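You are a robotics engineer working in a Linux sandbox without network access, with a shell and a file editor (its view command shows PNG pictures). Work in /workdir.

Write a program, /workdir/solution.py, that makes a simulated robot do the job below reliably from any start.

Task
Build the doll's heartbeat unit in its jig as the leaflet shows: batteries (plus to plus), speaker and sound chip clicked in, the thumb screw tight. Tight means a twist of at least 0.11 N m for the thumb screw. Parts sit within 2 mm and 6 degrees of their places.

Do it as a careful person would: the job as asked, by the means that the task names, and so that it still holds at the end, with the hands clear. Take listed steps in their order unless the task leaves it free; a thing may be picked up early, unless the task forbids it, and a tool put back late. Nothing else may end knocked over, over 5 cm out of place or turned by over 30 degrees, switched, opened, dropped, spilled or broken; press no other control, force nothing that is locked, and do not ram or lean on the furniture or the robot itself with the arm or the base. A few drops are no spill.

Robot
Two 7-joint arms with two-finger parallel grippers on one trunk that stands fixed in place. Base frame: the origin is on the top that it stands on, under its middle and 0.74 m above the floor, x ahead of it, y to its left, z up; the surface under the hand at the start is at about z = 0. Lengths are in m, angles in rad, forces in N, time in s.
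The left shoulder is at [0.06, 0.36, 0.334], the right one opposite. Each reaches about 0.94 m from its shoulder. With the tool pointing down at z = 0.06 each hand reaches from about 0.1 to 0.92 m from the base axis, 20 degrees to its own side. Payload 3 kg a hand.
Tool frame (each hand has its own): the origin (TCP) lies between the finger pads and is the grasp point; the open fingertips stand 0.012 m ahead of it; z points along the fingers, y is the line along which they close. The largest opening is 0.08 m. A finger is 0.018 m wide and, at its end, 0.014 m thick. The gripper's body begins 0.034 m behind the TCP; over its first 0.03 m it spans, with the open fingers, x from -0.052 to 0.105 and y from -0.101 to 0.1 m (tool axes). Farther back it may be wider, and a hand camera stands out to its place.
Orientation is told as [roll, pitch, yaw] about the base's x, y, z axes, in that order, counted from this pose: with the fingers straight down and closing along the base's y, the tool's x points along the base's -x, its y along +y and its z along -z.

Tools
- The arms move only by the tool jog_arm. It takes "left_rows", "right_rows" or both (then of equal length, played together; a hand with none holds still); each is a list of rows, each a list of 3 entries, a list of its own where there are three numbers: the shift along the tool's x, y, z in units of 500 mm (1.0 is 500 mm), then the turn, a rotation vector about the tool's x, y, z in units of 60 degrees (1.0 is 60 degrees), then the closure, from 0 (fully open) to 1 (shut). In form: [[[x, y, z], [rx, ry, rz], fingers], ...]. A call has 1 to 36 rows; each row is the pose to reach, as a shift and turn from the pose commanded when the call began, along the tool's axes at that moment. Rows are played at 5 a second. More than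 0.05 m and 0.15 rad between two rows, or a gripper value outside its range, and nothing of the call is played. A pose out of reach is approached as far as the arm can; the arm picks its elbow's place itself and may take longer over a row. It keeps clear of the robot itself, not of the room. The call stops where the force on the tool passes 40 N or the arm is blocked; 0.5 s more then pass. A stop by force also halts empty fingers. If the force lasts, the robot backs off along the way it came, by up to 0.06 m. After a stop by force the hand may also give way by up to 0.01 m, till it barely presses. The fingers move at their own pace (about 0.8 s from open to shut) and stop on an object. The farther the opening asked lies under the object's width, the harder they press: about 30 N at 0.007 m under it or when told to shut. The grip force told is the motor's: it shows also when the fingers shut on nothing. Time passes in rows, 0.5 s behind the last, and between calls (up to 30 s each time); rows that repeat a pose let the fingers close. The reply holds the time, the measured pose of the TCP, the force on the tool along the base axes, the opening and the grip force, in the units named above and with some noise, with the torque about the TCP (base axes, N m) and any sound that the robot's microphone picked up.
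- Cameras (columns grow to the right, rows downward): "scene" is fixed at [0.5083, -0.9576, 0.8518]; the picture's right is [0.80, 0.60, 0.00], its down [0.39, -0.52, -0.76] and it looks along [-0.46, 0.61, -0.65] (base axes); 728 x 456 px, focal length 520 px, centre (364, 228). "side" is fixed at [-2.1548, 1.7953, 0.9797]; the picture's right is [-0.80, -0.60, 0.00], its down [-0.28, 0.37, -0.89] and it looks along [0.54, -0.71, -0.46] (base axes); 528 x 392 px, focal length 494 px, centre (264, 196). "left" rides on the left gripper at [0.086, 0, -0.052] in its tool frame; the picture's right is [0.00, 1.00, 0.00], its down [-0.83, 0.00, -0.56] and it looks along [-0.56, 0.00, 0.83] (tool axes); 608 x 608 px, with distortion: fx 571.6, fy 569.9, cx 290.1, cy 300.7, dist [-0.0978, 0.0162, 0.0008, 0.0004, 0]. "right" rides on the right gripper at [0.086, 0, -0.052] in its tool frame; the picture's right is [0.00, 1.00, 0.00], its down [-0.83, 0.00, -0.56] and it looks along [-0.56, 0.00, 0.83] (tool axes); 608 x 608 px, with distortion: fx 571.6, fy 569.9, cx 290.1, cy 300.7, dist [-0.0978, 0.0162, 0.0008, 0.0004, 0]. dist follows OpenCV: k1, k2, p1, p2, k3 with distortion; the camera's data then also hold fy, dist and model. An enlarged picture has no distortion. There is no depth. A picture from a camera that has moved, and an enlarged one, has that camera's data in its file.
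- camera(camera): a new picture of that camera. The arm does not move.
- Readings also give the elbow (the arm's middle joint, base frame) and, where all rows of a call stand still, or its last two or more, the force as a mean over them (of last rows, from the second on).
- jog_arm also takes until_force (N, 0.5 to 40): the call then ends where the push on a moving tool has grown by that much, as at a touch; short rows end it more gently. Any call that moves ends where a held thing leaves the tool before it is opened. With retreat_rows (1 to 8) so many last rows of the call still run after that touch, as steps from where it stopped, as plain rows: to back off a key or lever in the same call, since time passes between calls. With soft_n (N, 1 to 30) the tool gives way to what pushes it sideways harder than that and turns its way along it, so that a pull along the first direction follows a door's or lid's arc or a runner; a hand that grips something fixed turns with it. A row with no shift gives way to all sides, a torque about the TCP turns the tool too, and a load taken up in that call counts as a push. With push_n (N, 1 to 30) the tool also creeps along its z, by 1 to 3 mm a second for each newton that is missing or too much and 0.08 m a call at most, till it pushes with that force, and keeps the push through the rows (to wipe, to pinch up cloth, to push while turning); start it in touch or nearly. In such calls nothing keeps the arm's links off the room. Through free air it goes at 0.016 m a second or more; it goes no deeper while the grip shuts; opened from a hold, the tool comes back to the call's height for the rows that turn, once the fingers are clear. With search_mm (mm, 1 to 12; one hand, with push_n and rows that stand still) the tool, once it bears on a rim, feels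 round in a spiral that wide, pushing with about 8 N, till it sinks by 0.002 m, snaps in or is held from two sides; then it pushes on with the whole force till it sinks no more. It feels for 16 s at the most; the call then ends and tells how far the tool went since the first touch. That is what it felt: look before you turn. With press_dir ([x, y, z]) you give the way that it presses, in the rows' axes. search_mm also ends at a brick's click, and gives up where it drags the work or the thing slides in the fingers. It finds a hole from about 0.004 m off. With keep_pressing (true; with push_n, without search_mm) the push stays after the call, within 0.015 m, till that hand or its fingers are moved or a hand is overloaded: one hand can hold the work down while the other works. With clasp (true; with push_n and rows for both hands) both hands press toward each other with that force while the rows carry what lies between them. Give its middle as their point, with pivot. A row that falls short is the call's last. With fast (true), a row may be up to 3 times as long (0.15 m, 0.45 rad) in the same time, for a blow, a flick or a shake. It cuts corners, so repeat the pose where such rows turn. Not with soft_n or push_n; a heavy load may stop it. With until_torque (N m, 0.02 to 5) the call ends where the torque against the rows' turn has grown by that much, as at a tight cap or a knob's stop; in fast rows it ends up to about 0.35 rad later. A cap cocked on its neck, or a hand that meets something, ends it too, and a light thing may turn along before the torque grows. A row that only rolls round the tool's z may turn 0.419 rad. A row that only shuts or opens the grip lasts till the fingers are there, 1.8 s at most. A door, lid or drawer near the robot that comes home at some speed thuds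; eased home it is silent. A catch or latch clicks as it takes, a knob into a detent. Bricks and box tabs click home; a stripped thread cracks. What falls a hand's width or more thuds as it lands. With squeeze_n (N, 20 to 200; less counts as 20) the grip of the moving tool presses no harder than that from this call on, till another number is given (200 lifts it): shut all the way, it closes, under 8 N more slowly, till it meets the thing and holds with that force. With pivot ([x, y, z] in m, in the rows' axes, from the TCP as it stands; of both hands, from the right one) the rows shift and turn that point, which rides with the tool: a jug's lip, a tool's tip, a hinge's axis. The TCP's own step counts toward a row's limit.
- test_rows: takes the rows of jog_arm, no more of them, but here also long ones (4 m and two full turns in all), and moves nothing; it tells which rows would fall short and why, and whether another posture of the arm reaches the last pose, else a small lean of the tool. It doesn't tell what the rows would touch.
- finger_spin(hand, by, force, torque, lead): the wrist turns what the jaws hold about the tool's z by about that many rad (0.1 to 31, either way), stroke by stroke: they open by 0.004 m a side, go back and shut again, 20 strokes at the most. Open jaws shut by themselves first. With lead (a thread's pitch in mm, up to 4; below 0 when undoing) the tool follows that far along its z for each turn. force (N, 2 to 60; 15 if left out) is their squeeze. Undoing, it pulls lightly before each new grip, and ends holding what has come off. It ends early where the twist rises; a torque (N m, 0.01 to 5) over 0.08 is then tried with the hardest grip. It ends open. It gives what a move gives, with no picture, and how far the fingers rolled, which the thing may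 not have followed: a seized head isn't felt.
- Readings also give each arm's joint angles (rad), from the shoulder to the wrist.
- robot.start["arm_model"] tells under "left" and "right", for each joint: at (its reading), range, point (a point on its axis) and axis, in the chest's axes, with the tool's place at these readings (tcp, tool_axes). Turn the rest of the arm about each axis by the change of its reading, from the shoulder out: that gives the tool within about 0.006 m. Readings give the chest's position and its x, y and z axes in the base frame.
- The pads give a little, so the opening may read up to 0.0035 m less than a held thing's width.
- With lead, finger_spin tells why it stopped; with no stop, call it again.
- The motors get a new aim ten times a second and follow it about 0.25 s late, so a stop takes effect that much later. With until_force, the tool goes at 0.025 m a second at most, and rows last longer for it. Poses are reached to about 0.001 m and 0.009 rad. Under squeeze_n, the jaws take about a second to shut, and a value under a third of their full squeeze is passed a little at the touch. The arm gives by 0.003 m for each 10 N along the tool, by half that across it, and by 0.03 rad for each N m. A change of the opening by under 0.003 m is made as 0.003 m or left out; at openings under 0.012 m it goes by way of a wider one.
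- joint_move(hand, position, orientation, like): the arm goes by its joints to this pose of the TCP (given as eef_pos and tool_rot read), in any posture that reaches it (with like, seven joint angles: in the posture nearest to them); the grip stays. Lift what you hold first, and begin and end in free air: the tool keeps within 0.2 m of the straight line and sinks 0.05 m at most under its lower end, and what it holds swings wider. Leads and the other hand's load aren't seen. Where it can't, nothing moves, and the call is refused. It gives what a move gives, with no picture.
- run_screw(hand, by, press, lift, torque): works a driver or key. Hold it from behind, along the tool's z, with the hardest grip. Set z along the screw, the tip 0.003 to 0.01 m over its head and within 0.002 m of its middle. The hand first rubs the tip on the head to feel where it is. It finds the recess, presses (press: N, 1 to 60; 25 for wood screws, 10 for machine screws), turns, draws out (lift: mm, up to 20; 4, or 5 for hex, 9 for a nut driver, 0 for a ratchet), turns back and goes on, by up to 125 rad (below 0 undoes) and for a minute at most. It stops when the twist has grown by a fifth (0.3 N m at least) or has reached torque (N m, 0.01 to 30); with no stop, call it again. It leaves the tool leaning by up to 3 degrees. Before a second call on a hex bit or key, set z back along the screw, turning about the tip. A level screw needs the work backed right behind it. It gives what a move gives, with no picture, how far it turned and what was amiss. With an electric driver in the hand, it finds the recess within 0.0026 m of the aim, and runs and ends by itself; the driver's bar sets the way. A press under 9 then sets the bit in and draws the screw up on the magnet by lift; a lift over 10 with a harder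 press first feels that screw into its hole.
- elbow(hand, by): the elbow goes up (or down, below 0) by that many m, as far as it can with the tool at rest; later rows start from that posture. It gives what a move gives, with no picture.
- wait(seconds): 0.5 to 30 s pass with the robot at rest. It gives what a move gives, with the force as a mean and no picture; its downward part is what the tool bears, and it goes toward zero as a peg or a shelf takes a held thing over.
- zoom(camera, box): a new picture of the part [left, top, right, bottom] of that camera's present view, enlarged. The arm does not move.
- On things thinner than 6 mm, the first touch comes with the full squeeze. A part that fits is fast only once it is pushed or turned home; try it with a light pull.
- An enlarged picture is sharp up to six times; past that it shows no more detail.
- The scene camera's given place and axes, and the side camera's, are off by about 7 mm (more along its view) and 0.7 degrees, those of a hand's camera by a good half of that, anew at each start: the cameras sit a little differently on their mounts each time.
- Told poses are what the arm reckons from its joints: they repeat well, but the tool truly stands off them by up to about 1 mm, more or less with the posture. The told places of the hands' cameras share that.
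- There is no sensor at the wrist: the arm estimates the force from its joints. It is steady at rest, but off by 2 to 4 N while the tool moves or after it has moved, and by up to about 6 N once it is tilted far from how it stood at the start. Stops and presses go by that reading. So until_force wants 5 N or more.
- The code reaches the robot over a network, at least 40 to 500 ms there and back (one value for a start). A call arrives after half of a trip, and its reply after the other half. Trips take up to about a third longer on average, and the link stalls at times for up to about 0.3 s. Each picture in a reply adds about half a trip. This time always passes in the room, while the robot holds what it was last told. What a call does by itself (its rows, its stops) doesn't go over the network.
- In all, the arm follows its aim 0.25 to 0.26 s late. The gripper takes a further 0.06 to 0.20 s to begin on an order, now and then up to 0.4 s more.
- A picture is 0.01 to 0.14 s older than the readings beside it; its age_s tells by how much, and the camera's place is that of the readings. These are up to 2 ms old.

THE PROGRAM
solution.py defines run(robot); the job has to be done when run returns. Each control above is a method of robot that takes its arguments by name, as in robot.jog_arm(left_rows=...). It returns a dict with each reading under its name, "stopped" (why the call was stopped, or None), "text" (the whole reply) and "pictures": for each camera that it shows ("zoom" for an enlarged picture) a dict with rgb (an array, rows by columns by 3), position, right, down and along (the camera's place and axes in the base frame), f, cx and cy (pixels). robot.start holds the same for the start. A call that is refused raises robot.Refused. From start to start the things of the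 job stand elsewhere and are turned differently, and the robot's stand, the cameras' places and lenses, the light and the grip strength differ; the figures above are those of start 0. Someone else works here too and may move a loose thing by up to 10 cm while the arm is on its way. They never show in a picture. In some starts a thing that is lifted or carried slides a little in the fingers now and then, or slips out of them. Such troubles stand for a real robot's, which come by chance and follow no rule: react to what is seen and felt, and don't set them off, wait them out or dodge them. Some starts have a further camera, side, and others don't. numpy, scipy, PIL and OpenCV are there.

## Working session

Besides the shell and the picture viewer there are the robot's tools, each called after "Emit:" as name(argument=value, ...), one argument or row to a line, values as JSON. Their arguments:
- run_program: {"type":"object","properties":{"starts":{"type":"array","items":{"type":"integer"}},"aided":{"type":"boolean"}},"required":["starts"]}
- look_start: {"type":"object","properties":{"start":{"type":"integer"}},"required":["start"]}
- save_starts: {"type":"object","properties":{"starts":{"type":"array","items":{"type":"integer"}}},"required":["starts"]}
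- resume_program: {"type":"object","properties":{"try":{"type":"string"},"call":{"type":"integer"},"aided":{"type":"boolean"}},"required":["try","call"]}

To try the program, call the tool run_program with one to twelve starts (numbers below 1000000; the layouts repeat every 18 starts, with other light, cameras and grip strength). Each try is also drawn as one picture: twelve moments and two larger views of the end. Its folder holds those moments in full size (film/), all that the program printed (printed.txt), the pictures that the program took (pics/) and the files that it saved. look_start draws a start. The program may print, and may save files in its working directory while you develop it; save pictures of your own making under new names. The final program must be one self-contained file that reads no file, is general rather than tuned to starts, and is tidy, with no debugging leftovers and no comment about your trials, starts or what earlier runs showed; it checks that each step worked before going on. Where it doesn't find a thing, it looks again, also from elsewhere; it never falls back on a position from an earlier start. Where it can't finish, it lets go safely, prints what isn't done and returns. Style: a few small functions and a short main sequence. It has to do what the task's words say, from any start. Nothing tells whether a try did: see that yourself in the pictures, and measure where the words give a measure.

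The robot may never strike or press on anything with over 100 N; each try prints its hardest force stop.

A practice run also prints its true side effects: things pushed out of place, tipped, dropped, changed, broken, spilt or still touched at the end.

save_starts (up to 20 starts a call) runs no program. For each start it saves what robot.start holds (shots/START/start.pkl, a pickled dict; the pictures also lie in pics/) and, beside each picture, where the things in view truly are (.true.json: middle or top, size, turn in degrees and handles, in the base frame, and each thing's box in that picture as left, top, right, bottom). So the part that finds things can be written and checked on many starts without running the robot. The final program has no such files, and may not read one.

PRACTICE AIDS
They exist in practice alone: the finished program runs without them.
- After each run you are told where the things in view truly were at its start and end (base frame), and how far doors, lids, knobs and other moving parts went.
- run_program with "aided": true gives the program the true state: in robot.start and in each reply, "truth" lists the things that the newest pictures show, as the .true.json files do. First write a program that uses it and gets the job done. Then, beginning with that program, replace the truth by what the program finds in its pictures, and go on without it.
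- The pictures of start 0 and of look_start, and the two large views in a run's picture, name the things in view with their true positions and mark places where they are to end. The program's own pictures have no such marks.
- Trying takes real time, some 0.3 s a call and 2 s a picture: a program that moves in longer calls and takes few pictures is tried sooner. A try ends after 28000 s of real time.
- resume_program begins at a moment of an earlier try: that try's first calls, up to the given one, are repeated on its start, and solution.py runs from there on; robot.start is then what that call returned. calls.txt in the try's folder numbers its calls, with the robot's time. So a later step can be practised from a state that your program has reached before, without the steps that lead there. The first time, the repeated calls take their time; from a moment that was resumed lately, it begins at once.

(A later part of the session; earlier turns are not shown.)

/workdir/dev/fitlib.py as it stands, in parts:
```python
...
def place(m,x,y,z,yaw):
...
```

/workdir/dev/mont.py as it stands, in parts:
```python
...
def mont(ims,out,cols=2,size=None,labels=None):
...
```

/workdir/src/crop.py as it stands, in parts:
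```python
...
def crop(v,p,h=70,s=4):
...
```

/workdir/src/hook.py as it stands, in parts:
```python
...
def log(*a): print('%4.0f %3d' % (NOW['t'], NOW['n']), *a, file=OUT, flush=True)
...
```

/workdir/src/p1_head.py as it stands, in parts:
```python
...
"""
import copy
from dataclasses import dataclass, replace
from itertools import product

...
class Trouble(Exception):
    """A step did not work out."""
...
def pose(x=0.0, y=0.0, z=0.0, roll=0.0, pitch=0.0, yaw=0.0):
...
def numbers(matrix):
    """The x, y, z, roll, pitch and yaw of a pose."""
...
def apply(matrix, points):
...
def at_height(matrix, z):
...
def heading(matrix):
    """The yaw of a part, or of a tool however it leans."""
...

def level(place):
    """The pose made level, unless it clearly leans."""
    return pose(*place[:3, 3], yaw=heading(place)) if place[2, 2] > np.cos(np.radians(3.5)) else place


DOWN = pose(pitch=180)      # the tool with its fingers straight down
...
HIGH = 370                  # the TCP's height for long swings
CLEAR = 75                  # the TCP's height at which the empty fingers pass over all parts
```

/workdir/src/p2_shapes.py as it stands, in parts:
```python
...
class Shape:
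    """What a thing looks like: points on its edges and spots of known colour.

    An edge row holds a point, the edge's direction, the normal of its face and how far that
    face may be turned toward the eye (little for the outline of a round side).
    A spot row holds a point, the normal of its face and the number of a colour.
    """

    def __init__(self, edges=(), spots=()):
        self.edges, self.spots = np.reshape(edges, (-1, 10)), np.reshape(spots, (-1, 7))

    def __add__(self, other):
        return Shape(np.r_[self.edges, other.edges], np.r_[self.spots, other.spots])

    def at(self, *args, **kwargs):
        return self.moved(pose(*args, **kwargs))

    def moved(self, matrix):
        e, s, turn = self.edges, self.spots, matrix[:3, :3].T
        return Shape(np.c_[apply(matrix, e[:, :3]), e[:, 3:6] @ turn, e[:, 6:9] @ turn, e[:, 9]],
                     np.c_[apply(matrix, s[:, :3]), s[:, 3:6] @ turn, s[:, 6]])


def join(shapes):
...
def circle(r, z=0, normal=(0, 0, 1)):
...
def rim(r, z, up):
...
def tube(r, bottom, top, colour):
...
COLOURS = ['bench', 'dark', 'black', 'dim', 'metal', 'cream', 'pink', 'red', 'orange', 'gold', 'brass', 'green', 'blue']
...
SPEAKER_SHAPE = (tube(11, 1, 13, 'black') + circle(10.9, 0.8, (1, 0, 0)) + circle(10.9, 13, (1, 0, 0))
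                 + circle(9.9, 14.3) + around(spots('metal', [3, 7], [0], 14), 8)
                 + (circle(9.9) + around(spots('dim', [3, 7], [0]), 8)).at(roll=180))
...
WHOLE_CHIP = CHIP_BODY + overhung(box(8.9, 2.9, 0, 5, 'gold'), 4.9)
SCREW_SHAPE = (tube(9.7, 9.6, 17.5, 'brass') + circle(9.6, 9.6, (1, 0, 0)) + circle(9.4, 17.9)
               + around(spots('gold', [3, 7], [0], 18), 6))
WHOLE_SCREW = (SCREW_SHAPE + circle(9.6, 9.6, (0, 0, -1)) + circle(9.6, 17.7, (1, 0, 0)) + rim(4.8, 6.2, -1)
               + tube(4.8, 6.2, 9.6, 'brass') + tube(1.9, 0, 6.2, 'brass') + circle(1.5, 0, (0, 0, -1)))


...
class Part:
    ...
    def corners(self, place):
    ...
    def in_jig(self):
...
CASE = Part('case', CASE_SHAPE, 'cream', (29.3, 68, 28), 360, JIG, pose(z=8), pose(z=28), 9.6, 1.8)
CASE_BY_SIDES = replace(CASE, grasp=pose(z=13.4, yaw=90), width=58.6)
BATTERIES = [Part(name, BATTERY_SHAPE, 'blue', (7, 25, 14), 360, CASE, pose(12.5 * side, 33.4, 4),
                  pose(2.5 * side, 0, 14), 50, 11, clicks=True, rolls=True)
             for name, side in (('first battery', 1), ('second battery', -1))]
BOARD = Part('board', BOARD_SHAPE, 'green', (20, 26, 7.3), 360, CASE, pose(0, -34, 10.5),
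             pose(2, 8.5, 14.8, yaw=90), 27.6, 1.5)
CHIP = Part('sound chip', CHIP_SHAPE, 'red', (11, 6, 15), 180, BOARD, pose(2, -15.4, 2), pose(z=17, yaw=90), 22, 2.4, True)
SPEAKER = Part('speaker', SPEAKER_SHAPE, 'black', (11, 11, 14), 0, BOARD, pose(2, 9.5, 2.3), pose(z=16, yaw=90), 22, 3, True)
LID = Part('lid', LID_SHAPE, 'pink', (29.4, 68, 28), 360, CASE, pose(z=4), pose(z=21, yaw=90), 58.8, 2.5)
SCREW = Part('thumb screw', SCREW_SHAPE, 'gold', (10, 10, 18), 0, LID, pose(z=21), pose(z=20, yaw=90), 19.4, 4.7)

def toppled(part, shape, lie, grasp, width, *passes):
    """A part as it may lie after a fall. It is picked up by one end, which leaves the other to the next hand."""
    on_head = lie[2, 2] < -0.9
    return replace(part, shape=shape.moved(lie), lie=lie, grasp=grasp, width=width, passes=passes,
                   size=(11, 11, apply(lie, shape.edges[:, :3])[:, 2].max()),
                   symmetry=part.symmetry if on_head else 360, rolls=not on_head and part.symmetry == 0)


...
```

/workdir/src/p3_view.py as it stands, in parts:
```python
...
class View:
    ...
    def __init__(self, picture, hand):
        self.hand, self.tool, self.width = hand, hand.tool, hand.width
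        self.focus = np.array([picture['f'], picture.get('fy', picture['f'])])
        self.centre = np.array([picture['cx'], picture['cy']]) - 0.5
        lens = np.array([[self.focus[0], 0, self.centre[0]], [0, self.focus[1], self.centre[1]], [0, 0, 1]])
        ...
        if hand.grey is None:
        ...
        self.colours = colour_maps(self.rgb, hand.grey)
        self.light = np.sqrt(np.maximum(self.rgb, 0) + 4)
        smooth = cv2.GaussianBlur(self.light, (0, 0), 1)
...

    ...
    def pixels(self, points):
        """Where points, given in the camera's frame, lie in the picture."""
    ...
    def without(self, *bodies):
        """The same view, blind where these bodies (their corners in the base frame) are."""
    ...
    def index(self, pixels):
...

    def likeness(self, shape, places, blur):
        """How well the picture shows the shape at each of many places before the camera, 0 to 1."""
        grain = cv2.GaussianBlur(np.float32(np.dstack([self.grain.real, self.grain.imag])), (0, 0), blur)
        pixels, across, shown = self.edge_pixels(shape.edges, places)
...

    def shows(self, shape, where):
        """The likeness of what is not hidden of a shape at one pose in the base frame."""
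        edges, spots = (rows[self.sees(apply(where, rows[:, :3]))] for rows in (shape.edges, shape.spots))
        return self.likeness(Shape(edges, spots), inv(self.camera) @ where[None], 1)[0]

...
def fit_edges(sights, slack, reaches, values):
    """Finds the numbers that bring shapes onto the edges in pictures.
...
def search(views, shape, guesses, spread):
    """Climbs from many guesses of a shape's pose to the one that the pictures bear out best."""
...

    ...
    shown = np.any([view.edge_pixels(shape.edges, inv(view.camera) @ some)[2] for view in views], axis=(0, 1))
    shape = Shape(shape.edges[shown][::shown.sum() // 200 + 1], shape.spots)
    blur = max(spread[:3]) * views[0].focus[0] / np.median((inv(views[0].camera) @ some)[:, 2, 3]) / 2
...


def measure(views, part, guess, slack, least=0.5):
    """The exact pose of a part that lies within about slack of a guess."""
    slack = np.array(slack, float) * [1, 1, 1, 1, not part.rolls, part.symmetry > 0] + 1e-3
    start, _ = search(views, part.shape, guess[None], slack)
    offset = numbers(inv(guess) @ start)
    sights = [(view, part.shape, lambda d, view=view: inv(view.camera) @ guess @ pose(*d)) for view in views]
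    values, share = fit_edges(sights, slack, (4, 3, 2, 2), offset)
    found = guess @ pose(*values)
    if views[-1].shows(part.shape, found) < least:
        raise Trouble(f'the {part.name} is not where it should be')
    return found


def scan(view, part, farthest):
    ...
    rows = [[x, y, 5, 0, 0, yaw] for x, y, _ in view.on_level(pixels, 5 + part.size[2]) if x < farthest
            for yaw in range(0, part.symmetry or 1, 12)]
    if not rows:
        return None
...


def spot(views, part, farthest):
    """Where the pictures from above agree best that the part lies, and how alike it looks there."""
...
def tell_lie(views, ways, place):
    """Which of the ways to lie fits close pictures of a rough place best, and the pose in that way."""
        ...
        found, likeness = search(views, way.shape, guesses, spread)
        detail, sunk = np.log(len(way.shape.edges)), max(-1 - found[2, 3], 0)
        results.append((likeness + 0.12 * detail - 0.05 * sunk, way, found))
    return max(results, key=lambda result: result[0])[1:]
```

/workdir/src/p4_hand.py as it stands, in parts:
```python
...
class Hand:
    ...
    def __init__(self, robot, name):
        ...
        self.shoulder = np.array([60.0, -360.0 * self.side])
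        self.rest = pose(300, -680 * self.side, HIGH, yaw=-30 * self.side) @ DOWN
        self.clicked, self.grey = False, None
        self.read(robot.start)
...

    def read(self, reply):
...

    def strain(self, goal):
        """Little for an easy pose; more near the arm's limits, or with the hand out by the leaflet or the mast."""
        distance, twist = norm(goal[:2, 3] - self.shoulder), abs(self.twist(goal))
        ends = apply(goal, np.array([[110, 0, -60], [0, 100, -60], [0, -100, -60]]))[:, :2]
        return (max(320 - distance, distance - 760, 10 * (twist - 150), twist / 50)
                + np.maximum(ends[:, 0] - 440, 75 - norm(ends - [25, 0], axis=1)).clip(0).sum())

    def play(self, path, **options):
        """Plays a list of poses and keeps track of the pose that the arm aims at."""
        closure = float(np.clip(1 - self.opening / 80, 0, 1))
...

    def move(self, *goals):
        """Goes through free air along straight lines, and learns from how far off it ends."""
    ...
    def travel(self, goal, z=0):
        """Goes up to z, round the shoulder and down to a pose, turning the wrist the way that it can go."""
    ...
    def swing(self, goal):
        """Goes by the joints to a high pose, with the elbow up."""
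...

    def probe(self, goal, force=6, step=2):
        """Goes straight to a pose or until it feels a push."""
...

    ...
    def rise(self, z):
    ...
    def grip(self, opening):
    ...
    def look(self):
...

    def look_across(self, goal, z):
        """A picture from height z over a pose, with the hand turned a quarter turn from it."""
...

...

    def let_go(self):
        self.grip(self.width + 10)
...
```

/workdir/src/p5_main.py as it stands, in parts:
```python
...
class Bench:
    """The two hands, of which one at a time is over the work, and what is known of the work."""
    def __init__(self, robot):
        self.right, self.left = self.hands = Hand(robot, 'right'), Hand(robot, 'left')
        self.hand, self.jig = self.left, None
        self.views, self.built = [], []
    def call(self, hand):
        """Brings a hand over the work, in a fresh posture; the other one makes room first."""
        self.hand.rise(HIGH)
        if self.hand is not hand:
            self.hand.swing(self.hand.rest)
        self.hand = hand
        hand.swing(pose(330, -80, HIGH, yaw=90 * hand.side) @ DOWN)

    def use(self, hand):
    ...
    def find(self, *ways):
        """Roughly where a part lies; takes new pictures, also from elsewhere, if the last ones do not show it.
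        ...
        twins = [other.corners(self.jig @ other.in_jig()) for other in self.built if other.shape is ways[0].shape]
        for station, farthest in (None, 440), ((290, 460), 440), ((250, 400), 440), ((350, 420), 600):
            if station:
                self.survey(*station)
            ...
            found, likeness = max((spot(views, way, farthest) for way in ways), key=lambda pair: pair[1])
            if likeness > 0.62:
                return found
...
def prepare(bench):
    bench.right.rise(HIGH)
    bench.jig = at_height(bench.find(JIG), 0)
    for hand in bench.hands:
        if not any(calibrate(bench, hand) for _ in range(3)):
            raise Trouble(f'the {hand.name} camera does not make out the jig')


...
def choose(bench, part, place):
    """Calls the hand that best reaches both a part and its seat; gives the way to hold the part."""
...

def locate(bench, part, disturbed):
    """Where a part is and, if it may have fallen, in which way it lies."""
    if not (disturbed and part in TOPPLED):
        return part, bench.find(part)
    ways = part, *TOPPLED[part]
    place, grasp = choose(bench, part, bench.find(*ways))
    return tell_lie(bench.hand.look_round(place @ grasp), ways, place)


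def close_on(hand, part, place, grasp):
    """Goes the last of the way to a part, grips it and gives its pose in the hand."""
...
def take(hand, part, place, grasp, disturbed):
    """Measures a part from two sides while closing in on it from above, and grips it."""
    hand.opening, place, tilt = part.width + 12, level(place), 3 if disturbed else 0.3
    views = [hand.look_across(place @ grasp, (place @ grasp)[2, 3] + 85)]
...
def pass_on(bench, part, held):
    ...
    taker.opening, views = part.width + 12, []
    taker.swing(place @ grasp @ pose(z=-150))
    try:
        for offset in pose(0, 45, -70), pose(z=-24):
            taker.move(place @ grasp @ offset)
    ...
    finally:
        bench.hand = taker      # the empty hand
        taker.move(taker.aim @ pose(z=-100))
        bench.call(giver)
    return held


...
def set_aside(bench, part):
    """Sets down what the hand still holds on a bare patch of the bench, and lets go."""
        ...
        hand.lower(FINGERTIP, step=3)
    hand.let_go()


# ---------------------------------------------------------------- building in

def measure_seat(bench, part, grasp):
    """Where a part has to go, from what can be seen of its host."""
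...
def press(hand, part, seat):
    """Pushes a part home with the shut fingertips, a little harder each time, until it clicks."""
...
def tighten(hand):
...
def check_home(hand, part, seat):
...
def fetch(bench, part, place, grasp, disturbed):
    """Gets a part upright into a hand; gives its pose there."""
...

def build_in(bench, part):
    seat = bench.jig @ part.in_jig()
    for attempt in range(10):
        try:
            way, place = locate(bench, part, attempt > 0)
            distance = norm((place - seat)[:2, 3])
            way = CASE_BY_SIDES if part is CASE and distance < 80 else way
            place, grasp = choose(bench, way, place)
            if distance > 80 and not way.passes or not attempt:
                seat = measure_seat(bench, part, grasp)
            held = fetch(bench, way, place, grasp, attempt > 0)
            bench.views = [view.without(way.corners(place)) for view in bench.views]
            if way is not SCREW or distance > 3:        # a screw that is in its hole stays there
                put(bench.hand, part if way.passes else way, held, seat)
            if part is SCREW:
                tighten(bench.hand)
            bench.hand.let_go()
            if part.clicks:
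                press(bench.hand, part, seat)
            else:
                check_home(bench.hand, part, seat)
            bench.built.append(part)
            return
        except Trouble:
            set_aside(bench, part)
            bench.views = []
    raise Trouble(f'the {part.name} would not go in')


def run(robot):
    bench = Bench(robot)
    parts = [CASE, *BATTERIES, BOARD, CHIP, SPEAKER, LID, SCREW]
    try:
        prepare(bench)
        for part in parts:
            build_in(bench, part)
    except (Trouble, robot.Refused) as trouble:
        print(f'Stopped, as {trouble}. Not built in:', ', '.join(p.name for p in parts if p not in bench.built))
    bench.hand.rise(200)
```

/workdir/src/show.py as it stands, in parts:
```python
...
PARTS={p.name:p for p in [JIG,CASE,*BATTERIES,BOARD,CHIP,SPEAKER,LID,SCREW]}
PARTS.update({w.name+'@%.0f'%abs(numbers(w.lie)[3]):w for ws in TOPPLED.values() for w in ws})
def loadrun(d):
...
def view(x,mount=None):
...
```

View /tmp/a.png

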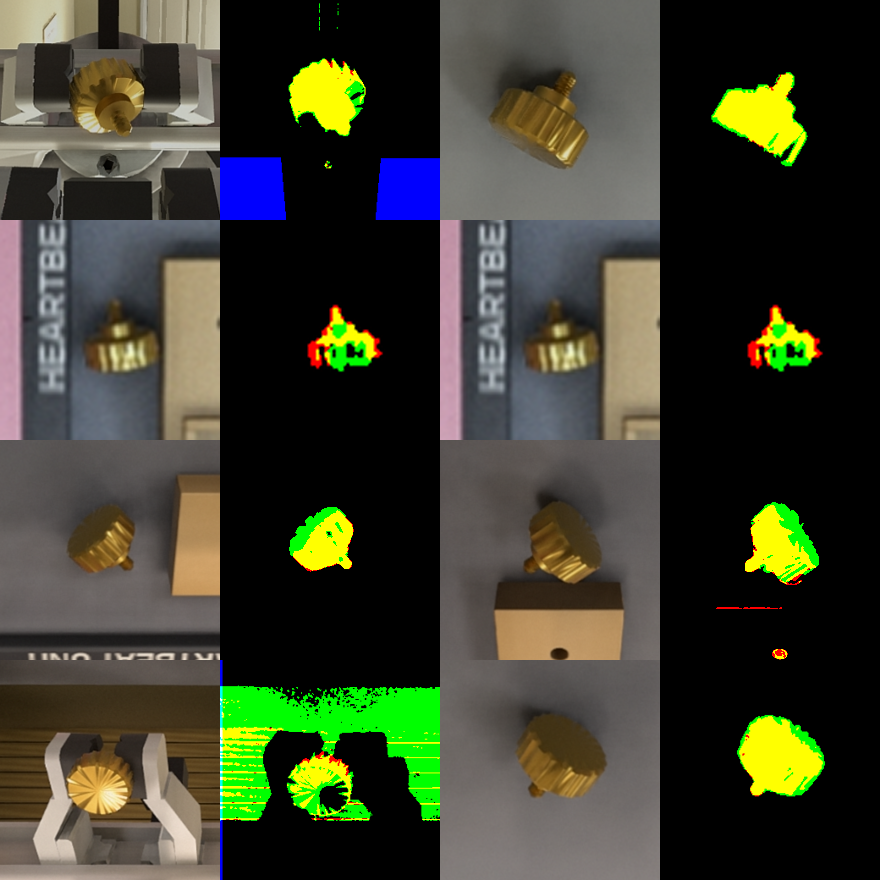

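```bash
cd /workdir/src; mkdir -p old2; cp p[1-5]_*.py old2/; python - <<'E'
import re
def sub(f,a,b):
    s=open(f).read(); assert s.count(a)==1,(f,a,s.count(a)); open(f,'w').write(s.replace(a,b))
f='p2_shapes.py'
sub(f,'''    A spot row holds a point, the normal of its face and the number of a colour.
    """

    def __init__(self, edges=(), spots=()):
        self.edges, self.spots = np.reshape(edges, (-1, 10)), np.reshape(spots, (-1, 7))
''','''    A spot row holds a point, the normal of its face and the number of a colour.
    Shiny brass is better known by its silhouette: solids are the corners of its convex pieces.
    """

    def __init__(self, edges=(), spots=(), solids=()):
        self.edges, self.spots, self.solids = np.reshape(edges, (-1, 10)), np.reshape(spots, (-1, 7)), solids
''')
sub(f,'''np.c_[apply(matrix, s[:, :3]), s[:, 3:6] @ turn, s[:, 6]])''','''np.c_[apply(matrix, s[:, :3]), s[:, 3:6] @ turn, s[:, 6]], [apply(matrix, p) for p in self.solids])''')
sub(f,'''WHOLE_SCREW = (SCREW_SHAPE + circle(9.6, 9.6, (0, 0, -1)) + circle(9.6, 17.7, (1, 0, 0)) + rim(4.8, 6.2, -1)
               + tube(4.8, 6.2, 9.6, 'brass') + tube(1.9, 0, 6.2, 'brass') + circle(1.5, 0, (0, 0, -1)))
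''','''SCREW_BELOW = (SCREW_SHAPE + circle(9.6, 9.6, (0, 0, -1)) + rim(4.8, 6.2, -1) + tube(4.8, 6.2, 9.6, 'brass')
               + tube(1.9, 0, 6.2, 'brass') + circle(1.5, 0, (0, 0, -1)))
SCREW_SOLID = Shape(solids=[(circle(r, bottom) + circle(r, top)).edges[:, :3]
                            for r, bottom, top in ((9.7, 9.8, 18), (4.7, 6.3, 10), (1.8, 0, 7))])
''')
s=open(f).read(); i=s.index('def toppled(')
open(f,'w').write(s[:i]+'''def toppled(part, shape, lie, height, grasp, width, *passes):
    """A part as it may lie after a fall. It is picked up by one end, which leaves the other to the next hand."""
    on_head = lie[2, 2] < -0.9
    return replace(part, shape=shape.moved(lie), lie=lie, size=(11, 11, height), grasp=grasp, width=width, passes=passes,
                   symmetry=part.symmetry if on_head else 360, rolls=not on_head and part.symmetry == 0)


CHIP_BY_TOP = replace(CHIP, grasp=pose(z=18.4, yaw=90))
SPEAKER_BY_TOP = replace(SPEAKER, grasp=pose(z=19.2, yaw=90))
SCREW_BY_TOP = replace(SCREW, grasp=pose(z=23, yaw=90))
SCREW_BY_COLLAR = replace(SCREW, shape=SCREW_BELOW, grasp=pose(z=-3.4, roll=180, yaw=90), width=9.6)
LIES = {
    CHIP: [CHIP,
           toppled(CHIP, WHOLE_CHIP, pose(0, -8, 6, roll=-90), 12, pose(0, -13, 13.8, yaw=90), 18, CHIP_BY_TOP),
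           toppled(CHIP, WHOLE_CHIP, pose(z=15, roll=180), 15, pose(z=23.2, yaw=90), 18, CHIP_BY_TOP)],
    SPEAKER: [SPEAKER,
              toppled(SPEAKER, SPEAKER_SHAPE, pose(0, -7, 11, roll=-90), 22, pose(0, -10.7, 14.3, yaw=90), 22, SPEAKER_BY_TOP),
              toppled(SPEAKER, SPEAKER_SHAPE, pose(z=14, roll=180), 14, pose(z=21.2, yaw=90), 22, SPEAKER_BY_TOP)],
    SCREW: [replace(SCREW, shape=SCREW_SOLID),
            toppled(SCREW, SCREW_SOLID, pose(0, -12, 10, roll=-90), 20, pose(0, -12.2, 13.8, yaw=90), 9.6, SCREW_BY_TOP),
            toppled(SCREW, SCREW_SOLID, pose(z=18, roll=180), 18, pose(z=21.5, yaw=90), 9.6, SCREW_BY_TOP),
            toppled(SCREW, SCREW_SOLID, pose(0, -9, 1.3, roll=-50), 20, pose(0, 7.5, 19.5, yaw=-90), 19.4,
                    SCREW_BY_COLLAR, SCREW_BY_TOP)]}
''')
f='p3_view.py'
sub(f,'''        self.light = np.sqrt(''','''        gold = np.uint8(self.colours[COLOURS.index('gold')] | self.colours[COLOURS.index('brass')])
        self.gold = np.float32(cv2.morphologyEx(gold, cv2.MORPH_CLOSE, np.ones((5, 5), np.uint8)))
        self.light = np.sqrt(''')
sub(f,'''    def likeness(self, shape, places, blur):
        """How well the picture shows the shape at each of many places before the camera, 0 to 1."""
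''','''    def overlap(self, solids, place):
        """How well convex solids at a place before the camera match the gold in the picture round them."""
        outlines = [self.pixels(apply(place, solid)) for solid in solids]
        cell = 0.5 * self.focus[0] / max(place[2, 3], 30)
        corner, drawn = outlines[0].mean(0) - 40 * cell, np.zeros((80, 80), np.float32)
        for outline in outlines:
            cv2.fillConvexPoly(drawn, cv2.convexHull(np.int32((outline - corner) / cell * 16)), 1, shift=4)
        seen = cv2.warpAffine(self.gold, np.c_[np.eye(2) * cell, corner], (80, 80),
                              flags=cv2.INTER_LINEAR | cv2.WARP_INVERSE_MAP)
        return (seen * drawn).sum() / np.maximum(seen, drawn).sum()

    def likeness(self, shape, places, blur):
        """How well the picture shows the shape at each of many places before the camera, 0 to 1."""
        if shape.solids:
            return np.array([self.overlap(shape.solids, place) for place in places])
''')
sub(f,"self.likeness(Shape(edges, spots), inv","self.likeness(Shape(edges, spots, shape.solids), inv")
sub(f,"[::shown.sum() // 200 + 1], shape.spots)","[::shown.sum() // 200 + 1], shape.spots, shape.solids)")
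sub(f,'''    start, _ = search(views, part.shape, guess[None], slack)
    offset = numbers(inv(guess) @ start)
    sights = [(view, part.shape, lambda d, view=view: inv(view.camera) @ guess @ pose(*d)) for view in views]
    values, share = fit_edges(sights, slack, (4, 3, 2, 2), offset)
    found = guess @ pose(*values)
''','''    found, _ = search(views, part.shape, guess[None], slack)
    if not part.shape.solids:
        sights = [(view, part.shape, lambda d, view=view: inv(view.camera) @ guess @ pose(*d)) for view in views]
        found = guess @ pose(*fit_edges(sights, slack, (4, 3, 2, 2), numbers(inv(guess) @ found))[0])
''')
sub(f,"detail, sunk = np.log(len(way.shape.edges)), max","detail, sunk = np.log(len(way.shape.edges) + 1), max")
E
sed -i 's/for ws in TOPPLED.values() for w in ws})/for ws in LIES.values() for w in ws[1:]})/' show.py; cat off.py | head -12; cat t10.py t11.py
```

```text
import pickle,glob,sys,types,time
sys.path.insert(0,'/workdir/dev')
from mont import mont
import os
for f in ('p1_head','p2_shapes','p3_view','p3b_find'):
    if os.path.exists('/workdir/src/'+f+'.py'): exec(open('/workdir/src/'+f+'.py').read())
np.set_printoptions(precision=2,suppress=True,linewidth=200)
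def load(f):
    L=pickle.load(open(f,'rb')); H={}
    for l in sorted(L,key=lambda l:l['tag'] not in('survey','speaker')):
        h=H.setdefault(l['hand'],types.SimpleNamespace(mount=l['mount'],grey=None,name=l['hand'],side=1 if l['hand']=='right' else -1))
        h.tool,h.width=l['tool'],l['w']; l['v']=View(l['pic'],h)
from show import *
# tell_lie on logged close views
def test(run,ns,part,p):
    V,M=loadrun(run); vs=[view(V[min(V,key=lambda k:abs(k-n))]) for n in ns]; out=[]; t=time.time()
    for w in (part,*TOPPLED[part]):
        w,f=tell_lie(vs,[w],pose(*p)); l=search(vs,w.shape,f[None],np.array([.01]*6))[1]
        out.append('%s:%.2f+%.2f'%('0' if w.lie is None else '%.0f'%abs(numbers(w.lie)[3]),l,.12*np.log(len(w.shape.edges)/len(part.shape.edges))))
    w,f=tell_lie(vs,(part,*TOPPLED[part]),pose(*p))
    print(run,part.name,*out,numbers(f).round(1),'%.0fs'%(time.time()-t)); return [crop(v,w.shape,f) for v in vs]
ims=test('024_start13',(58,60),CHIP,(197,-116,3))+test('024_start13',(83,85),SCREW,(143,-93,-3))
ims+=test('022_start3',(229,231),SPEAKER,(222,-231,3))+test('022_start3',(199,201),SPEAKER,(222,-193,3))
test('024_start13',(42,44),CHIP,(202,-5,10));test('024_start13',(64,66),SCREW,(202,-35,4))
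mont(ims,'/tmp/a.png',4)
from show import *
# survey spots of toppled parts
for run,n0,part in (('026_start10',208,SPEAKER),('026_start10',322,SCREW),('026_start13',139,CHIP),('026_start14',180,CHIP)):
    V,M=loadrun(run); ns=[n for n in sorted(V) if n>=n0 and V[n]['tool'][2,3]>300][:5]; vs=[view(V[n]) for n in ns]
    t=time.time(); print(run,ns,*['%.2f %s'%(l,None if f is None else f[:3,3].round()) for f,l in (spot(vs,w,440) for w in (part,*TOPPLED[part]))],'%.0fs'%(time.time()-t))
```

```bash
cd /workdir/src; cat > t13.py <<'E'
from crop import *
ims=[]
def over(v,P,f,h=90):
    c=P.corners(f).mean(0); im=crop(v,c,h,110/h); u=v.pixels(apply(inv(v.camera),c[None]))[0].astype(int).clip(0,607)
    for s in P.shape.solids: cv2.polylines(im,[cv2.convexHull(np.int32((v.pixels(apply(inv(v.camera)@f,s))-u+h+.5)*110/h))],1,(0,255,0))
    return im
for run,n in (('027_start0',411),('027_start0',457),('027_start0',493),('027_start0',525),('027_start10',365),('027_start10',393)):
    V,M=loadrun(run); m=[m for m in M if 'lie' in m and n in m['views']][0]; vs=[view(V[k]) for k in m['views']]; t=time.time(); o=[]
    for w in LIES[SCREW]:
        w,f=tell_lie(vs,[w],m['guess']); o.append((np.mean([v.shows(w.shape,f) for v in vs]),f[2,3],w,f))
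    l,_,w,f=max(o,key=lambda x:x[0]); f=measure(vs,w,f,[1.5,1.5,1.5,3,3,1.5])
    print(run,n,' '.join('%.2f/%.0f'%x[:2] for x in o),numbers(f).round(1),'%.0fs'%(time.time()-t)); ims+=[over(v,w,f) for v in vs]
mont(ims,'/tmp/a.png',4)
for run,n0 in (('027_start14',390),('027_start0',390),('027_start10',320),('027_start0',600),('027_start0',2)):
    V,M=loadrun(run); ns=[n for n in sorted(V) if n>=n0 and V[n]['tool'][2,3]>300][:5]; vs=[view(V[n]) for n in ns]
    t=time.time(); print(run,*['%.2f %s'%(l,None if f is None else f[:3,3].round()) for f,l in (spot(vs,w,440) for w in LIES[SCREW])],'%.0fs'%(time.time()-t))
E
OMP_NUM_THREADS=1 python t13.py
```

```text
Still running in the background as job /tmp/bash_jobs.1000/09a479e484ba (pid 6605).
```

View /tmp/a.png

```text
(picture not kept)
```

```bash
J=/tmp/bash_jobs.1000/09a479e484ba; cat $J/stdout; tail -3 $J/stderr; cat $J/rc; ps aux | grep t13 | head -3
```

```text
027_start0 411 0.90/-4 0.85/1 0.90/5 0.91/0 [153.3 -73.2  -0.2   4.2  -0.  -72.2] 5s
027_start0 457 0.74/-5 0.76/-3 0.73/5 0.92/-0 [339.5  94.   -0.1  -3.1  -0.2   1.8] 5s
027_start0 493 0.65/-6 0.71/-1 0.64/4 0.86/-1 [338.4 173.   -0.5  -9.    0.4 -25.8] 5s
027_start0 525 0.62/-6 0.68/-1 0.62/4 0.82/-0 [338.2 101.9  -0.1 -10.2  -0.  -34.5] 5s
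027_start10 365 0.75/-5 0.87/-1 0.75/5 0.76/-1 [200.4 -74.8  -0.6  -4.7  -0.2 129.7] 5s
027_start10 393 0.77/-6 0.88/-1 0.76/4 0.81/-1 [280.9  99.7  -0.5   5.9  -0.1 154.1] 5s
027_start14 0.61 [228. -30.  -8.] 0.76 [229. -31.  -1.] 0.61 [228. -30.   2.] 0.65 [229. -30.  -0.] 79s
027_start0 0.79 [154. -74.  -7.] 0.77 [154. -74.  -1.] 0.79 [154. -74.   3.] 0.81 [154. -75.  -1.] 134s
027_start10 0.54 [199. -77.  -8.] 0.68 [200. -76.  -2.] 0.54 [199. -77.   2.] 0.60 [200. -76.  -2.] 104s
027_start0 0.37 [ 426. -500.    5.] 0.34 [ 427. -503.    5.] 0.36 [ 429. -505.    7.] 0.38 [ 430. -506.    1.] 115s
027_start0 0.74 [198. -39.   4.] 0.72 [199. -38.  10.] 0.87 [198. -39.  15.] 0.74 [197. -40.   8.] 118s
0
agent     6911  0.0  0.0   4320  2676 ?        S    09:18   0:00 grep t13
```

```bash
cd /workdir/src; cat > ed.py <<'E'
def sub(f,a,b):
    s=open(f).read(); assert s.count(a)==1,(f,a,s.count(a)); open(f,'w').write(s.replace(a,b))
def between(f,a,b,new):
    s=open(f).read(); i=s.index(a); j=s.index(b,i) if b else len(s); open(f,'w').write(s[:i]+new+s[j:])
E
python - <<'E'
from ed import *
f='p3_view.py'
sub(f,"for yaw in range(0, part.symmetry or 1, 12)]\n    if not rows","for yaw in range(0, part.symmetry or 1, 60 if part.shape.solids else 12)]\n    if not rows")
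sub(f,'''        results.append((likeness + 0.12 * detail - 0.05 * sunk, way, found))
    return max(results, key=lambda result: result[0])[1:]
''','''        results.append((likeness + 0.12 * detail - 0.05 * sunk, likeness, way, found))
    _, likeness, way, found = max(results, key=lambda result: result[0])
    if likeness < 0.5:
        raise Trouble(f'this is not the {way.name}')
    return way, level(found, 90) if way.passes else found
''')
sub('p1_head.py','''def level(place):
    """The pose made level, unless it clearly leans."""
    return pose(*place[:3, 3], yaw=heading(place)) if place[2, 2] > np.cos(np.radians(3.5)) else place
''','''def level(place, limit=3.5):
    """The pose made level, unless it leans by more than the limit."""
    return pose(*place[:3, 3], yaw=heading(place)) if place[2, 2] > np.cos(np.radians(limit)) else place
''')
sub('p1_head.py',"import copy\n","import copy\nfrom contextlib import suppress\n")
f='p4_hand.py'
sub(f,'''        self.rest = pose(300, -680 * self.side, HIGH, yaw=-30 * self.side) @ DOWN
''','''        self.over_work, self.halfway, self.parked = (
            pose(x, y, HIGH, yaw=yaw * self.side) @ DOWN
            for x, y, yaw in ((330, -80, 90), (480, -400 * self.side, 40), (80, -860 * self.side, -40)))
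''')
between(f,'    def strain(','    def play(','''    def strain(self, goal):
        """Little for an easy pose; more near the arm's limits, the leaflet, the mast or the other arm."""
        distance, twist = norm(goal[:2, 3] - self.shoulder), abs(self.twist(goal))
        ends = apply(goal, np.array([[110, 0, -60], [0, 100, -60], [0, -100, -60]]))[:, :2]
        excess = np.r_[320 - distance, distance - 760, 10 * (twist - 150), ends[:, 0] - 440,
                       75 - norm(ends - [25, 0], axis=1), 135 - norm(ends - self.shoulder * [1, -1], axis=1)]
        return excess.clip(0).sum() + twist / 50

''')
sub(f,'''    def probe(self''','''    def park(self):
        self.swing(self.halfway)
        self.swing(self.parked)

    def probe(self''')
between(f,'    def look_across(','    def let_go(','''    def look_from(self, goal, z, *turns):
        """A picture from height z over a pose, with the hand turned from it by the widest angle that is easy."""
        ways = {turn: at_height(goal, z) @ pose(yaw=turn) for turn in turns}
        self.travel(ways[min(turns, key=lambda turn: self.strain(ways[turn]) - abs(turn) / 6)], z)
        return self.look()

    def look_across(self, goal, z):
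        return self.look_from(goal, z, 90, -90, 45, -45)

    def look_round(self, goal):
        """Two pictures from different sides, the last as the hand will come to a pose."""
        self.opening = 80
        return [self.look_across(goal, 100), self.look_from(goal, CLEAR, 0)]

    def look_all_round(self, goal):
        self.opening = 80
        return [self.look_from(goal, 90, *turns) for turns in ((90, 45), (0,), (-90, -45))]

''')
f='p5_main.py'
sub(f,"self.hand, self.jig = self.left, None","self.hand, self.jig = self.right, None")
sub(f,'''        self.hand.rise(HIGH)
        if self.hand is not hand:
            self.hand.swing(self.hand.rest)
        self.hand = hand
        hand.swing(pose(330, -80, HIGH, yaw=90 * hand.side) @ DOWN)
''','''        self.hand.travel(self.hand.over_work, 110)
        if self.hand is not hand:
            self.hand.park()
            self.hand = hand
            hand.swing(hand.halfway)
        hand.swing(hand.over_work)
''')
sub(f,'''        for station, farthest in (None, 440), ((290, 460), 440), ((250, 400), 440), ((350, 420), 600):
''','''        for station, farthest, least in ((None, 440, 0.62), ((290, 460), 440, 0.62),
                                         ((310, 390), 440, 0.56), ((350, 420), 600, 0.56)):
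''')
sub(f,"if likeness > 0.62:","if likeness > least:")
sub(f,'''    bench.right.rise(HIGH)
''','''    for hand in bench.hands:
        hand.rise(HIGH)
    bench.left.park()
''')
between(f,'def locate(','def close_on(','''def locate(bench, part, disturbed):
    """Where a part is and, if it may have fallen, in which way it lies."""
    if not (disturbed and part in LIES):
        return part, bench.find(part)
    place, grasp = choose(bench, part, bench.find(*LIES[part]))
    way, place = tell_lie(bench.hand.look_all_round(place @ grasp), LIES[part], place)
    return way if way.passes else part, place


''')
sub(f,"level(place), 3 if disturbed else 0.3","level(place), 3 if disturbed and not part.passes else 0.3")
sub(f,'''    taker.swing(place @ grasp @ pose(z=-150))
    try:
''','''    try:
        taker.swing(taker.halfway)
        taker.swing(place @ grasp @ pose(z=-150))
''')
sub(f,'''        bench.hand = taker      # the empty hand
        taker.move(taker.aim @ pose(z=-100))
        bench.call(giver)
    return held
''','''        bench.hand, empty = giver, taker
        empty.move(empty.aim @ pose(z=-100))
        empty.park()
        bench.hand.swing(at_height(bench.hand.over_work, 160))
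    return held
''')
between(f,'def build_in(',None,'''def build_in(bench, part):
    seat = bench.jig @ part.in_jig()
    for attempt in range(10):
        with suppress(Trouble):
            if attempt:
                set_aside(bench, part)
            way, place = locate(bench, part, attempt > 0)
            distance = norm((place - seat)[:2, 3])
            way = CASE_BY_SIDES if part is CASE and distance < 80 else way
            place, grasp = choose(bench, way, place)
            if distance > 80 and not way.passes or not attempt:
                seat = measure_seat(bench, part, grasp)
            held = fetch(bench, way, place, grasp, attempt > 0)
            bench.views = [view.without(way.corners(place)) for view in bench.views]
            if way is not SCREW or distance > 3:        # a screw that is in its hole stays there
                put(bench.hand, part if way.passes else way, held, seat)
            if part is SCREW:
                tighten(bench.hand)
            bench.hand.let_go()
            if part.clicks:
                press(bench.hand, part, seat)
            else:
                check_home(bench.hand, part, seat)
            bench.built.append(part)
            return
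    set_aside(bench, part)
    raise Trouble(f'the {part.name} would not go in')


def run(robot):
    bench = Bench(robot)
    parts = [CASE, *BATTERIES, BOARD, CHIP, SPEAKER, LID, SCREW]
    try:
        prepare(bench)
        for part in parts:
            build_in(bench, part)
    except (Trouble, robot.Refused) as trouble:
        print(f'Stopped, as {trouble}. Not built in:', ', '.join(p.name for p in parts if p not in bench.built))
    with suppress(Trouble, robot.Refused):
        bench.hand.travel(bench.hand.over_work, 110)
''')
sub(f,'''    hand.let_go()


# ---------------------------------------------------------------- building in''','''    hand.let_go()
    bench.views = []


# ---------------------------------------------------------------- building in''')
E
cat > drop.py <<'E'

# ---- dev: lets go of parts on purpose to practise the rescue
import random
RNG = random.Random()
DROPS = {'sound chip': 2, 'speaker': 2, 'thumb screw': 2}
FIRST = {}
_put = put
def put(hand, part, held, seat):
    if DROPS.get(part.name, 0) > 0:
        DROPS[part.name] -= 1
        if part.name in FIRST:
            p = FIRST[part.name]; p = p + np.r_[(seat[:2, 3] - p[:2]) * RNG.uniform(0.15, 0.6), 0]
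            hand.travel(pose(*p[:2], (at_height(seat, 50) @ inv(held))[2, 3], yaw=heading(hand.aim)) @ DOWN, 80)
            hand.move(hand.aim @ pose(pitch=RNG.uniform(-8, 8), roll=RNG.uniform(-3, 3)))
        else:
            FIRST[part.name] = hand.aim[:3, 3].copy()
            d = (seat - hand.aim)[:2, 3]; d = d / norm(d) * RNG.uniform(0, 35)
            hand.move(pose(*d, RNG.uniform(25, 40)) @ hand.aim @ pose(pitch=RNG.uniform(-8, 8), roll=RNG.uniform(-3, 3)))
        hand.grip(hand.width + 8); log('DROPPED', part.name)
        hand.move(pose(*hand.aim[:3, 3], yaw=heading(hand.aim)) @ DOWN)
        raise Trouble('dropped')
    return _put(hand, part, held, seat)
E
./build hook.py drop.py
```

```text
1112 ../solution.py
```

Emit:
run_program(
  starts=[13,14,0,9,2,17],
  aided=true,
)

```text
start 13: the program ran to its end; ended at 2290 s after 858 calls; force stops 0; side effects: none; picture: runs/031_start13/film.png
truly, at the start (base frame, m): heartbeat case middle [0.387, 0.136, 0.014], turned -59.0 degrees; circuit board middle [0.344, -0.222, 0.018], turned -88.0 degrees; heartbeat lid middle [0.222, 0.161, 0.014], turned -124.0 degrees; battery middle [0.318, -0.305, 0.013], turned -90.0 degrees; battery middle [0.362, -0.305, 0.013], turned -90.0 degrees; speaker middle [0.22, -0.199, 0.007], turned -74.0 degrees; sound chip middle [0.2, -0.004, 0.019], turned -90.0 degrees; thumb screw middle [0.2, -0.037, 0.015], turned -90.0 degrees; leaflet middle [0.569, -0.18, 0.133], turned -94.0 degrees; hollow doll leg middle [0.309, 0.312, 0.016], turned -90.0 degrees; hollow doll head middle [0.31, 0.395, 0.031], turned -90.0 degrees
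truly, at the end (base frame, m): heartbeat case middle [0.29, -0.06, 0.022], turned -90.0 degrees; circuit board middle [0.29, -0.094, 0.022], turned -89.0 degrees; heartbeat lid middle [0.29, -0.06, 0.026], turned -90.0 degrees; battery middle [0.302, -0.026, 0.019], turned -90.0 degrees; battery middle [0.277, -0.026, 0.019], turned -90.0 degrees; thumb screw middle [0.29, -0.06, 0.042], turned -10.0 degrees; leaflet middle [0.569, -0.18, 0.133], turned -94.0 degrees
solution.py:838: UserWarning: Gimbal lock detected. Setting third angle to zero since it is not possible to uniquely determine all angles.
  giver.swing(offer)

start 14: the program ran to its end; ended at 1254 s after 546 calls; force stops 0; side effects: none; picture: runs/031_start14/film.png
truly, at the start (base frame, m): heartbeat case middle [0.338, 0.171, 0.014], turned -84.0 degrees; circuit board middle [0.34, -0.22, 0.018], turned -90.0 degrees; heartbeat lid middle [0.146, 0.136, 0.014], turned -109.0 degrees; battery middle [0.318, -0.305, 0.013], turned -90.0 degrees; battery middle [0.362, -0.305, 0.013], turned -90.0 degrees; speaker middle [0.19, -0.145, 0.007], turned -52.0 degrees; sound chip middle [0.2, -0.004, 0.019], turned -90.0 degrees; thumb screw middle [0.2, -0.037, 0.015], turned -90.0 degrees; leaflet middle [0.546, 0.04, 0.133], turned -81.0 degrees; hollow doll leg middle [0.309, 0.312, 0.016], turned -90.0 degrees; hollow doll head middle [0.31, 0.395, 0.031], turned -90.0 degrees
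truly, at the end (base frame, m): heartbeat case middle [0.29, -0.06, 0.022], turned -90.0 degrees; circuit board middle [0.291, -0.094, 0.022], turned -90.0 degrees; heartbeat lid middle [0.151, 0.142, 0.014], turned -110.0 degrees; battery middle [0.303, -0.027, 0.019], turned -90.0 degrees; battery middle [0.278, -0.027, 0.019], turned -91.0 degrees; speaker middle [0.19, -0.145, 0.007], turned -52.0 degrees; sound chip middle [0.235, -0.003, 0.011], turned -110.0 degrees; thumb screw middle [0.2, -0.037, 0.015], turned -90.0 degrees; leaflet middle [0.546, 0.04, 0.133], turned -81.0 degrees; hollow doll leg middle [0.309, 0.983, 0.016], turned -90.0 degrees
Stopped, as the sound chip would not go in. Not built in: sound chip, speaker, lid, thumb screw

start 0: the program ran to its end; ended at 1560 s after 713 calls; force stops 0; side effects: none; picture: runs/031_start0/film.png
truly, at the start (base frame, m): heartbeat case middle [0.322, 0.143, 0.014], turned -84.0 degrees; circuit board middle [0.33, -0.216, 0.018], turned -89.0 degrees; heartbeat lid middle [0.123, 0.014, 0.014], turned -109.0 degrees; battery middle [0.318, -0.305, 0.013], turned -90.0 degrees; battery middle [0.362, -0.305, 0.013], turned -90.0 degrees; speaker middle [0.187, -0.175, 0.007], turned -63.0 degrees; sound chip middle [0.2, -0.004, 0.019], turned -90.0 degrees; thumb screw middle [0.2, -0.037, 0.015], turned -90.0 degrees; leaflet middle [0.559, -0.155, 0.133], turned -91.0 degrees; hollow doll leg middle [0.309, 0.312, 0.016], turned -90.0 degrees
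truly, at the end (base frame, m): heartbeat case middle [0.29, -0.06, 0.022], turned -90.0 degrees; circuit board middle [0.29, -0.093, 0.022], turned -89.0 degrees; heartbeat lid middle [0.125, 0.012, 0.014], turned -96.0 degrees; battery middle [0.303, -0.026, 0.019], turned -90.0 degrees; battery middle [0.278, -0.026, 0.019], turned -91.0 degrees; speaker middle [0.292, -0.084, 0.028], turned 2.0 degrees; sound chip middle [0.293, -0.109, 0.028], turned 90.0 degrees; thumb screw middle [0.201, -0.038, 0.015], turned -111.0 degrees; leaflet middle [0.559, -0.155, 0.133], turned -91.0 degrees; hollow doll arm middle [0.31, 0.915, 0.016], turned -90.0 degrees; hollow doll leg middle [0.309, 0.983, 0.016], turned -90.0 degrees
solution.py:838: UserWarning: Gimbal lock detected. Setting third angle to zero since it is not possible to uniquely determine all angles.
  giver.swing(offer)
Stopped, as the lid would not go in. Not built in: lid, thumb screw

start 9: the program ran to its end; ended at 806 s after 458 calls; force stops 1, the hardest at 40 N; side effects: none; picture: runs/031_start9/film.png
truly, at the start (base frame, m): heartbeat case middle [0.477, -0.01, 0.014], turned -65.0 degrees; circuit board middle [0.395, -0.372, 0.018], turned -89.0 degrees; heartbeat lid middle [0.143, -0.114, 0.014], turned -128.0 degrees; battery middle [0.368, -0.455, 0.013], turned -90.0 degrees; battery middle [0.412, -0.455, 0.013], turned -90.0 degrees; leaflet middle [0.569, -0.333, 0.133], turned -89.0 degrees; hollow doll leg middle [0.359, 0.162, 0.016], turned -90.0 degrees
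truly, at the end (base frame, m): heartbeat case middle [0.34, -0.21, 0.022], turned -90.0 degrees; circuit board middle [0.385, -0.376, 0.018], turned -78.0 degrees; heartbeat lid middle [0.143, -0.114, 0.014], turned -128.0 degrees; battery middle [0.353, -0.176, 0.019], turned -89.0 degrees; battery middle [0.449, -0.369, 0.007], turned -89.0 degrees; speaker middle [0.211, -0.231, 0.007], turned -67.0 degrees; sound chip middle [0.25, -0.154, 0.019], turned -90.0 degrees; thumb screw middle [0.25, -0.187, 0.015], turned -90.0 degrees; hollow doll leg middle [0.359, 0.162, 0.016], turned -90.0 degrees
Stopped, as the second battery would not go in. Not built in: second battery, board, sound chip, speaker, lid, thumb screw

start 2: the program ran to its end; ended at 1994 s after 785 calls; force stops 1, the hardest at 44 N; side effects: none; picture: runs/031_start2/film.png
truly, at the start (base frame, m): heartbeat case middle [0.331, 0.182, 0.014], turned -68.0 degrees; circuit board middle [0.34, -0.22, 0.018], turned -90.0 degrees; heartbeat lid middle [0.108, 0.061, 0.014], turned -97.0 degrees; battery middle [0.318, -0.305, 0.013], turned -90.0 degrees; battery middle [0.362, -0.305, 0.013], turned -90.0 degrees; speaker middle [0.148, -0.112, 0.007], turned -87.0 degrees; leaflet middle [0.559, -0.009, 0.133], turned -87.0 degrees; hollow doll leg middle [0.309, 0.312, 0.016], turned -90.0 degrees
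truly, at the end (base frame, m): heartbeat case middle [0.29, -0.06, 0.022], turned -90.0 degrees; heartbeat lid middle [0.29, -0.06, 0.026], turned -90.0 degrees; thumb screw middle [0.29, -0.06, 0.042], turned 145.0 degrees; leaflet middle [0.559, -0.009, 0.133], turned -87.0 degrees
solution.py:838: UserWarning: Gimbal lock detected. Setting third angle to zero since it is not possible to uniquely determine all angles.
  giver.swing(offer)

start 17: the program ran to its end; ended at 1987 s after 813 calls; force stops 1, the hardest at 52 N; side effects: none; picture: runs/031_start17/film.png
truly, at the start (base frame, m): heartbeat case middle [0.381, 0.159, 0.014], turned -65.0 degrees; circuit board middle [0.331, -0.221, 0.018], turned -90.0 degrees; heartbeat lid middle [0.188, 0.153, 0.014], turned -100.0 degrees; battery middle [0.318, -0.305, 0.013], turned -90.0 degrees; battery middle [0.362, -0.305, 0.013], turned -90.0 degrees; speaker middle [0.169, -0.153, 0.007], turned -52.0 degrees; sound chip middle [0.2, -0.004, 0.019], turned -90.0 degrees; thumb screw middle [0.2, -0.037, 0.015], turned -90.0 degrees; leaflet middle [0.556, -0.15, 0.133], turned -91.0 degrees; hollow doll leg middle [0.309, 0.312, 0.016], turned -90.0 degrees; hollow doll head middle [0.31, 0.395, 0.031], turned -90.0 degrees
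truly, at the end (base frame, m): heartbeat case middle [0.29, -0.06, 0.022], turned -90.0 degrees; heartbeat lid middle [0.29, -0.061, 0.026], turned -90.0 degrees; thumb screw middle [0.1, 0.287, 0.007], turned 70.0 degrees; leaflet middle [0.556, -0.15, 0.133], turned -91.0 degrees
solution.py:838: UserWarning: Gimbal lock detected. Setting third angle to zero since it is not possible to uniquely determine all angles.
  giver.swing(offer)
Stopped, as the thumb screw would not go in. Not built in: thumb screw
```

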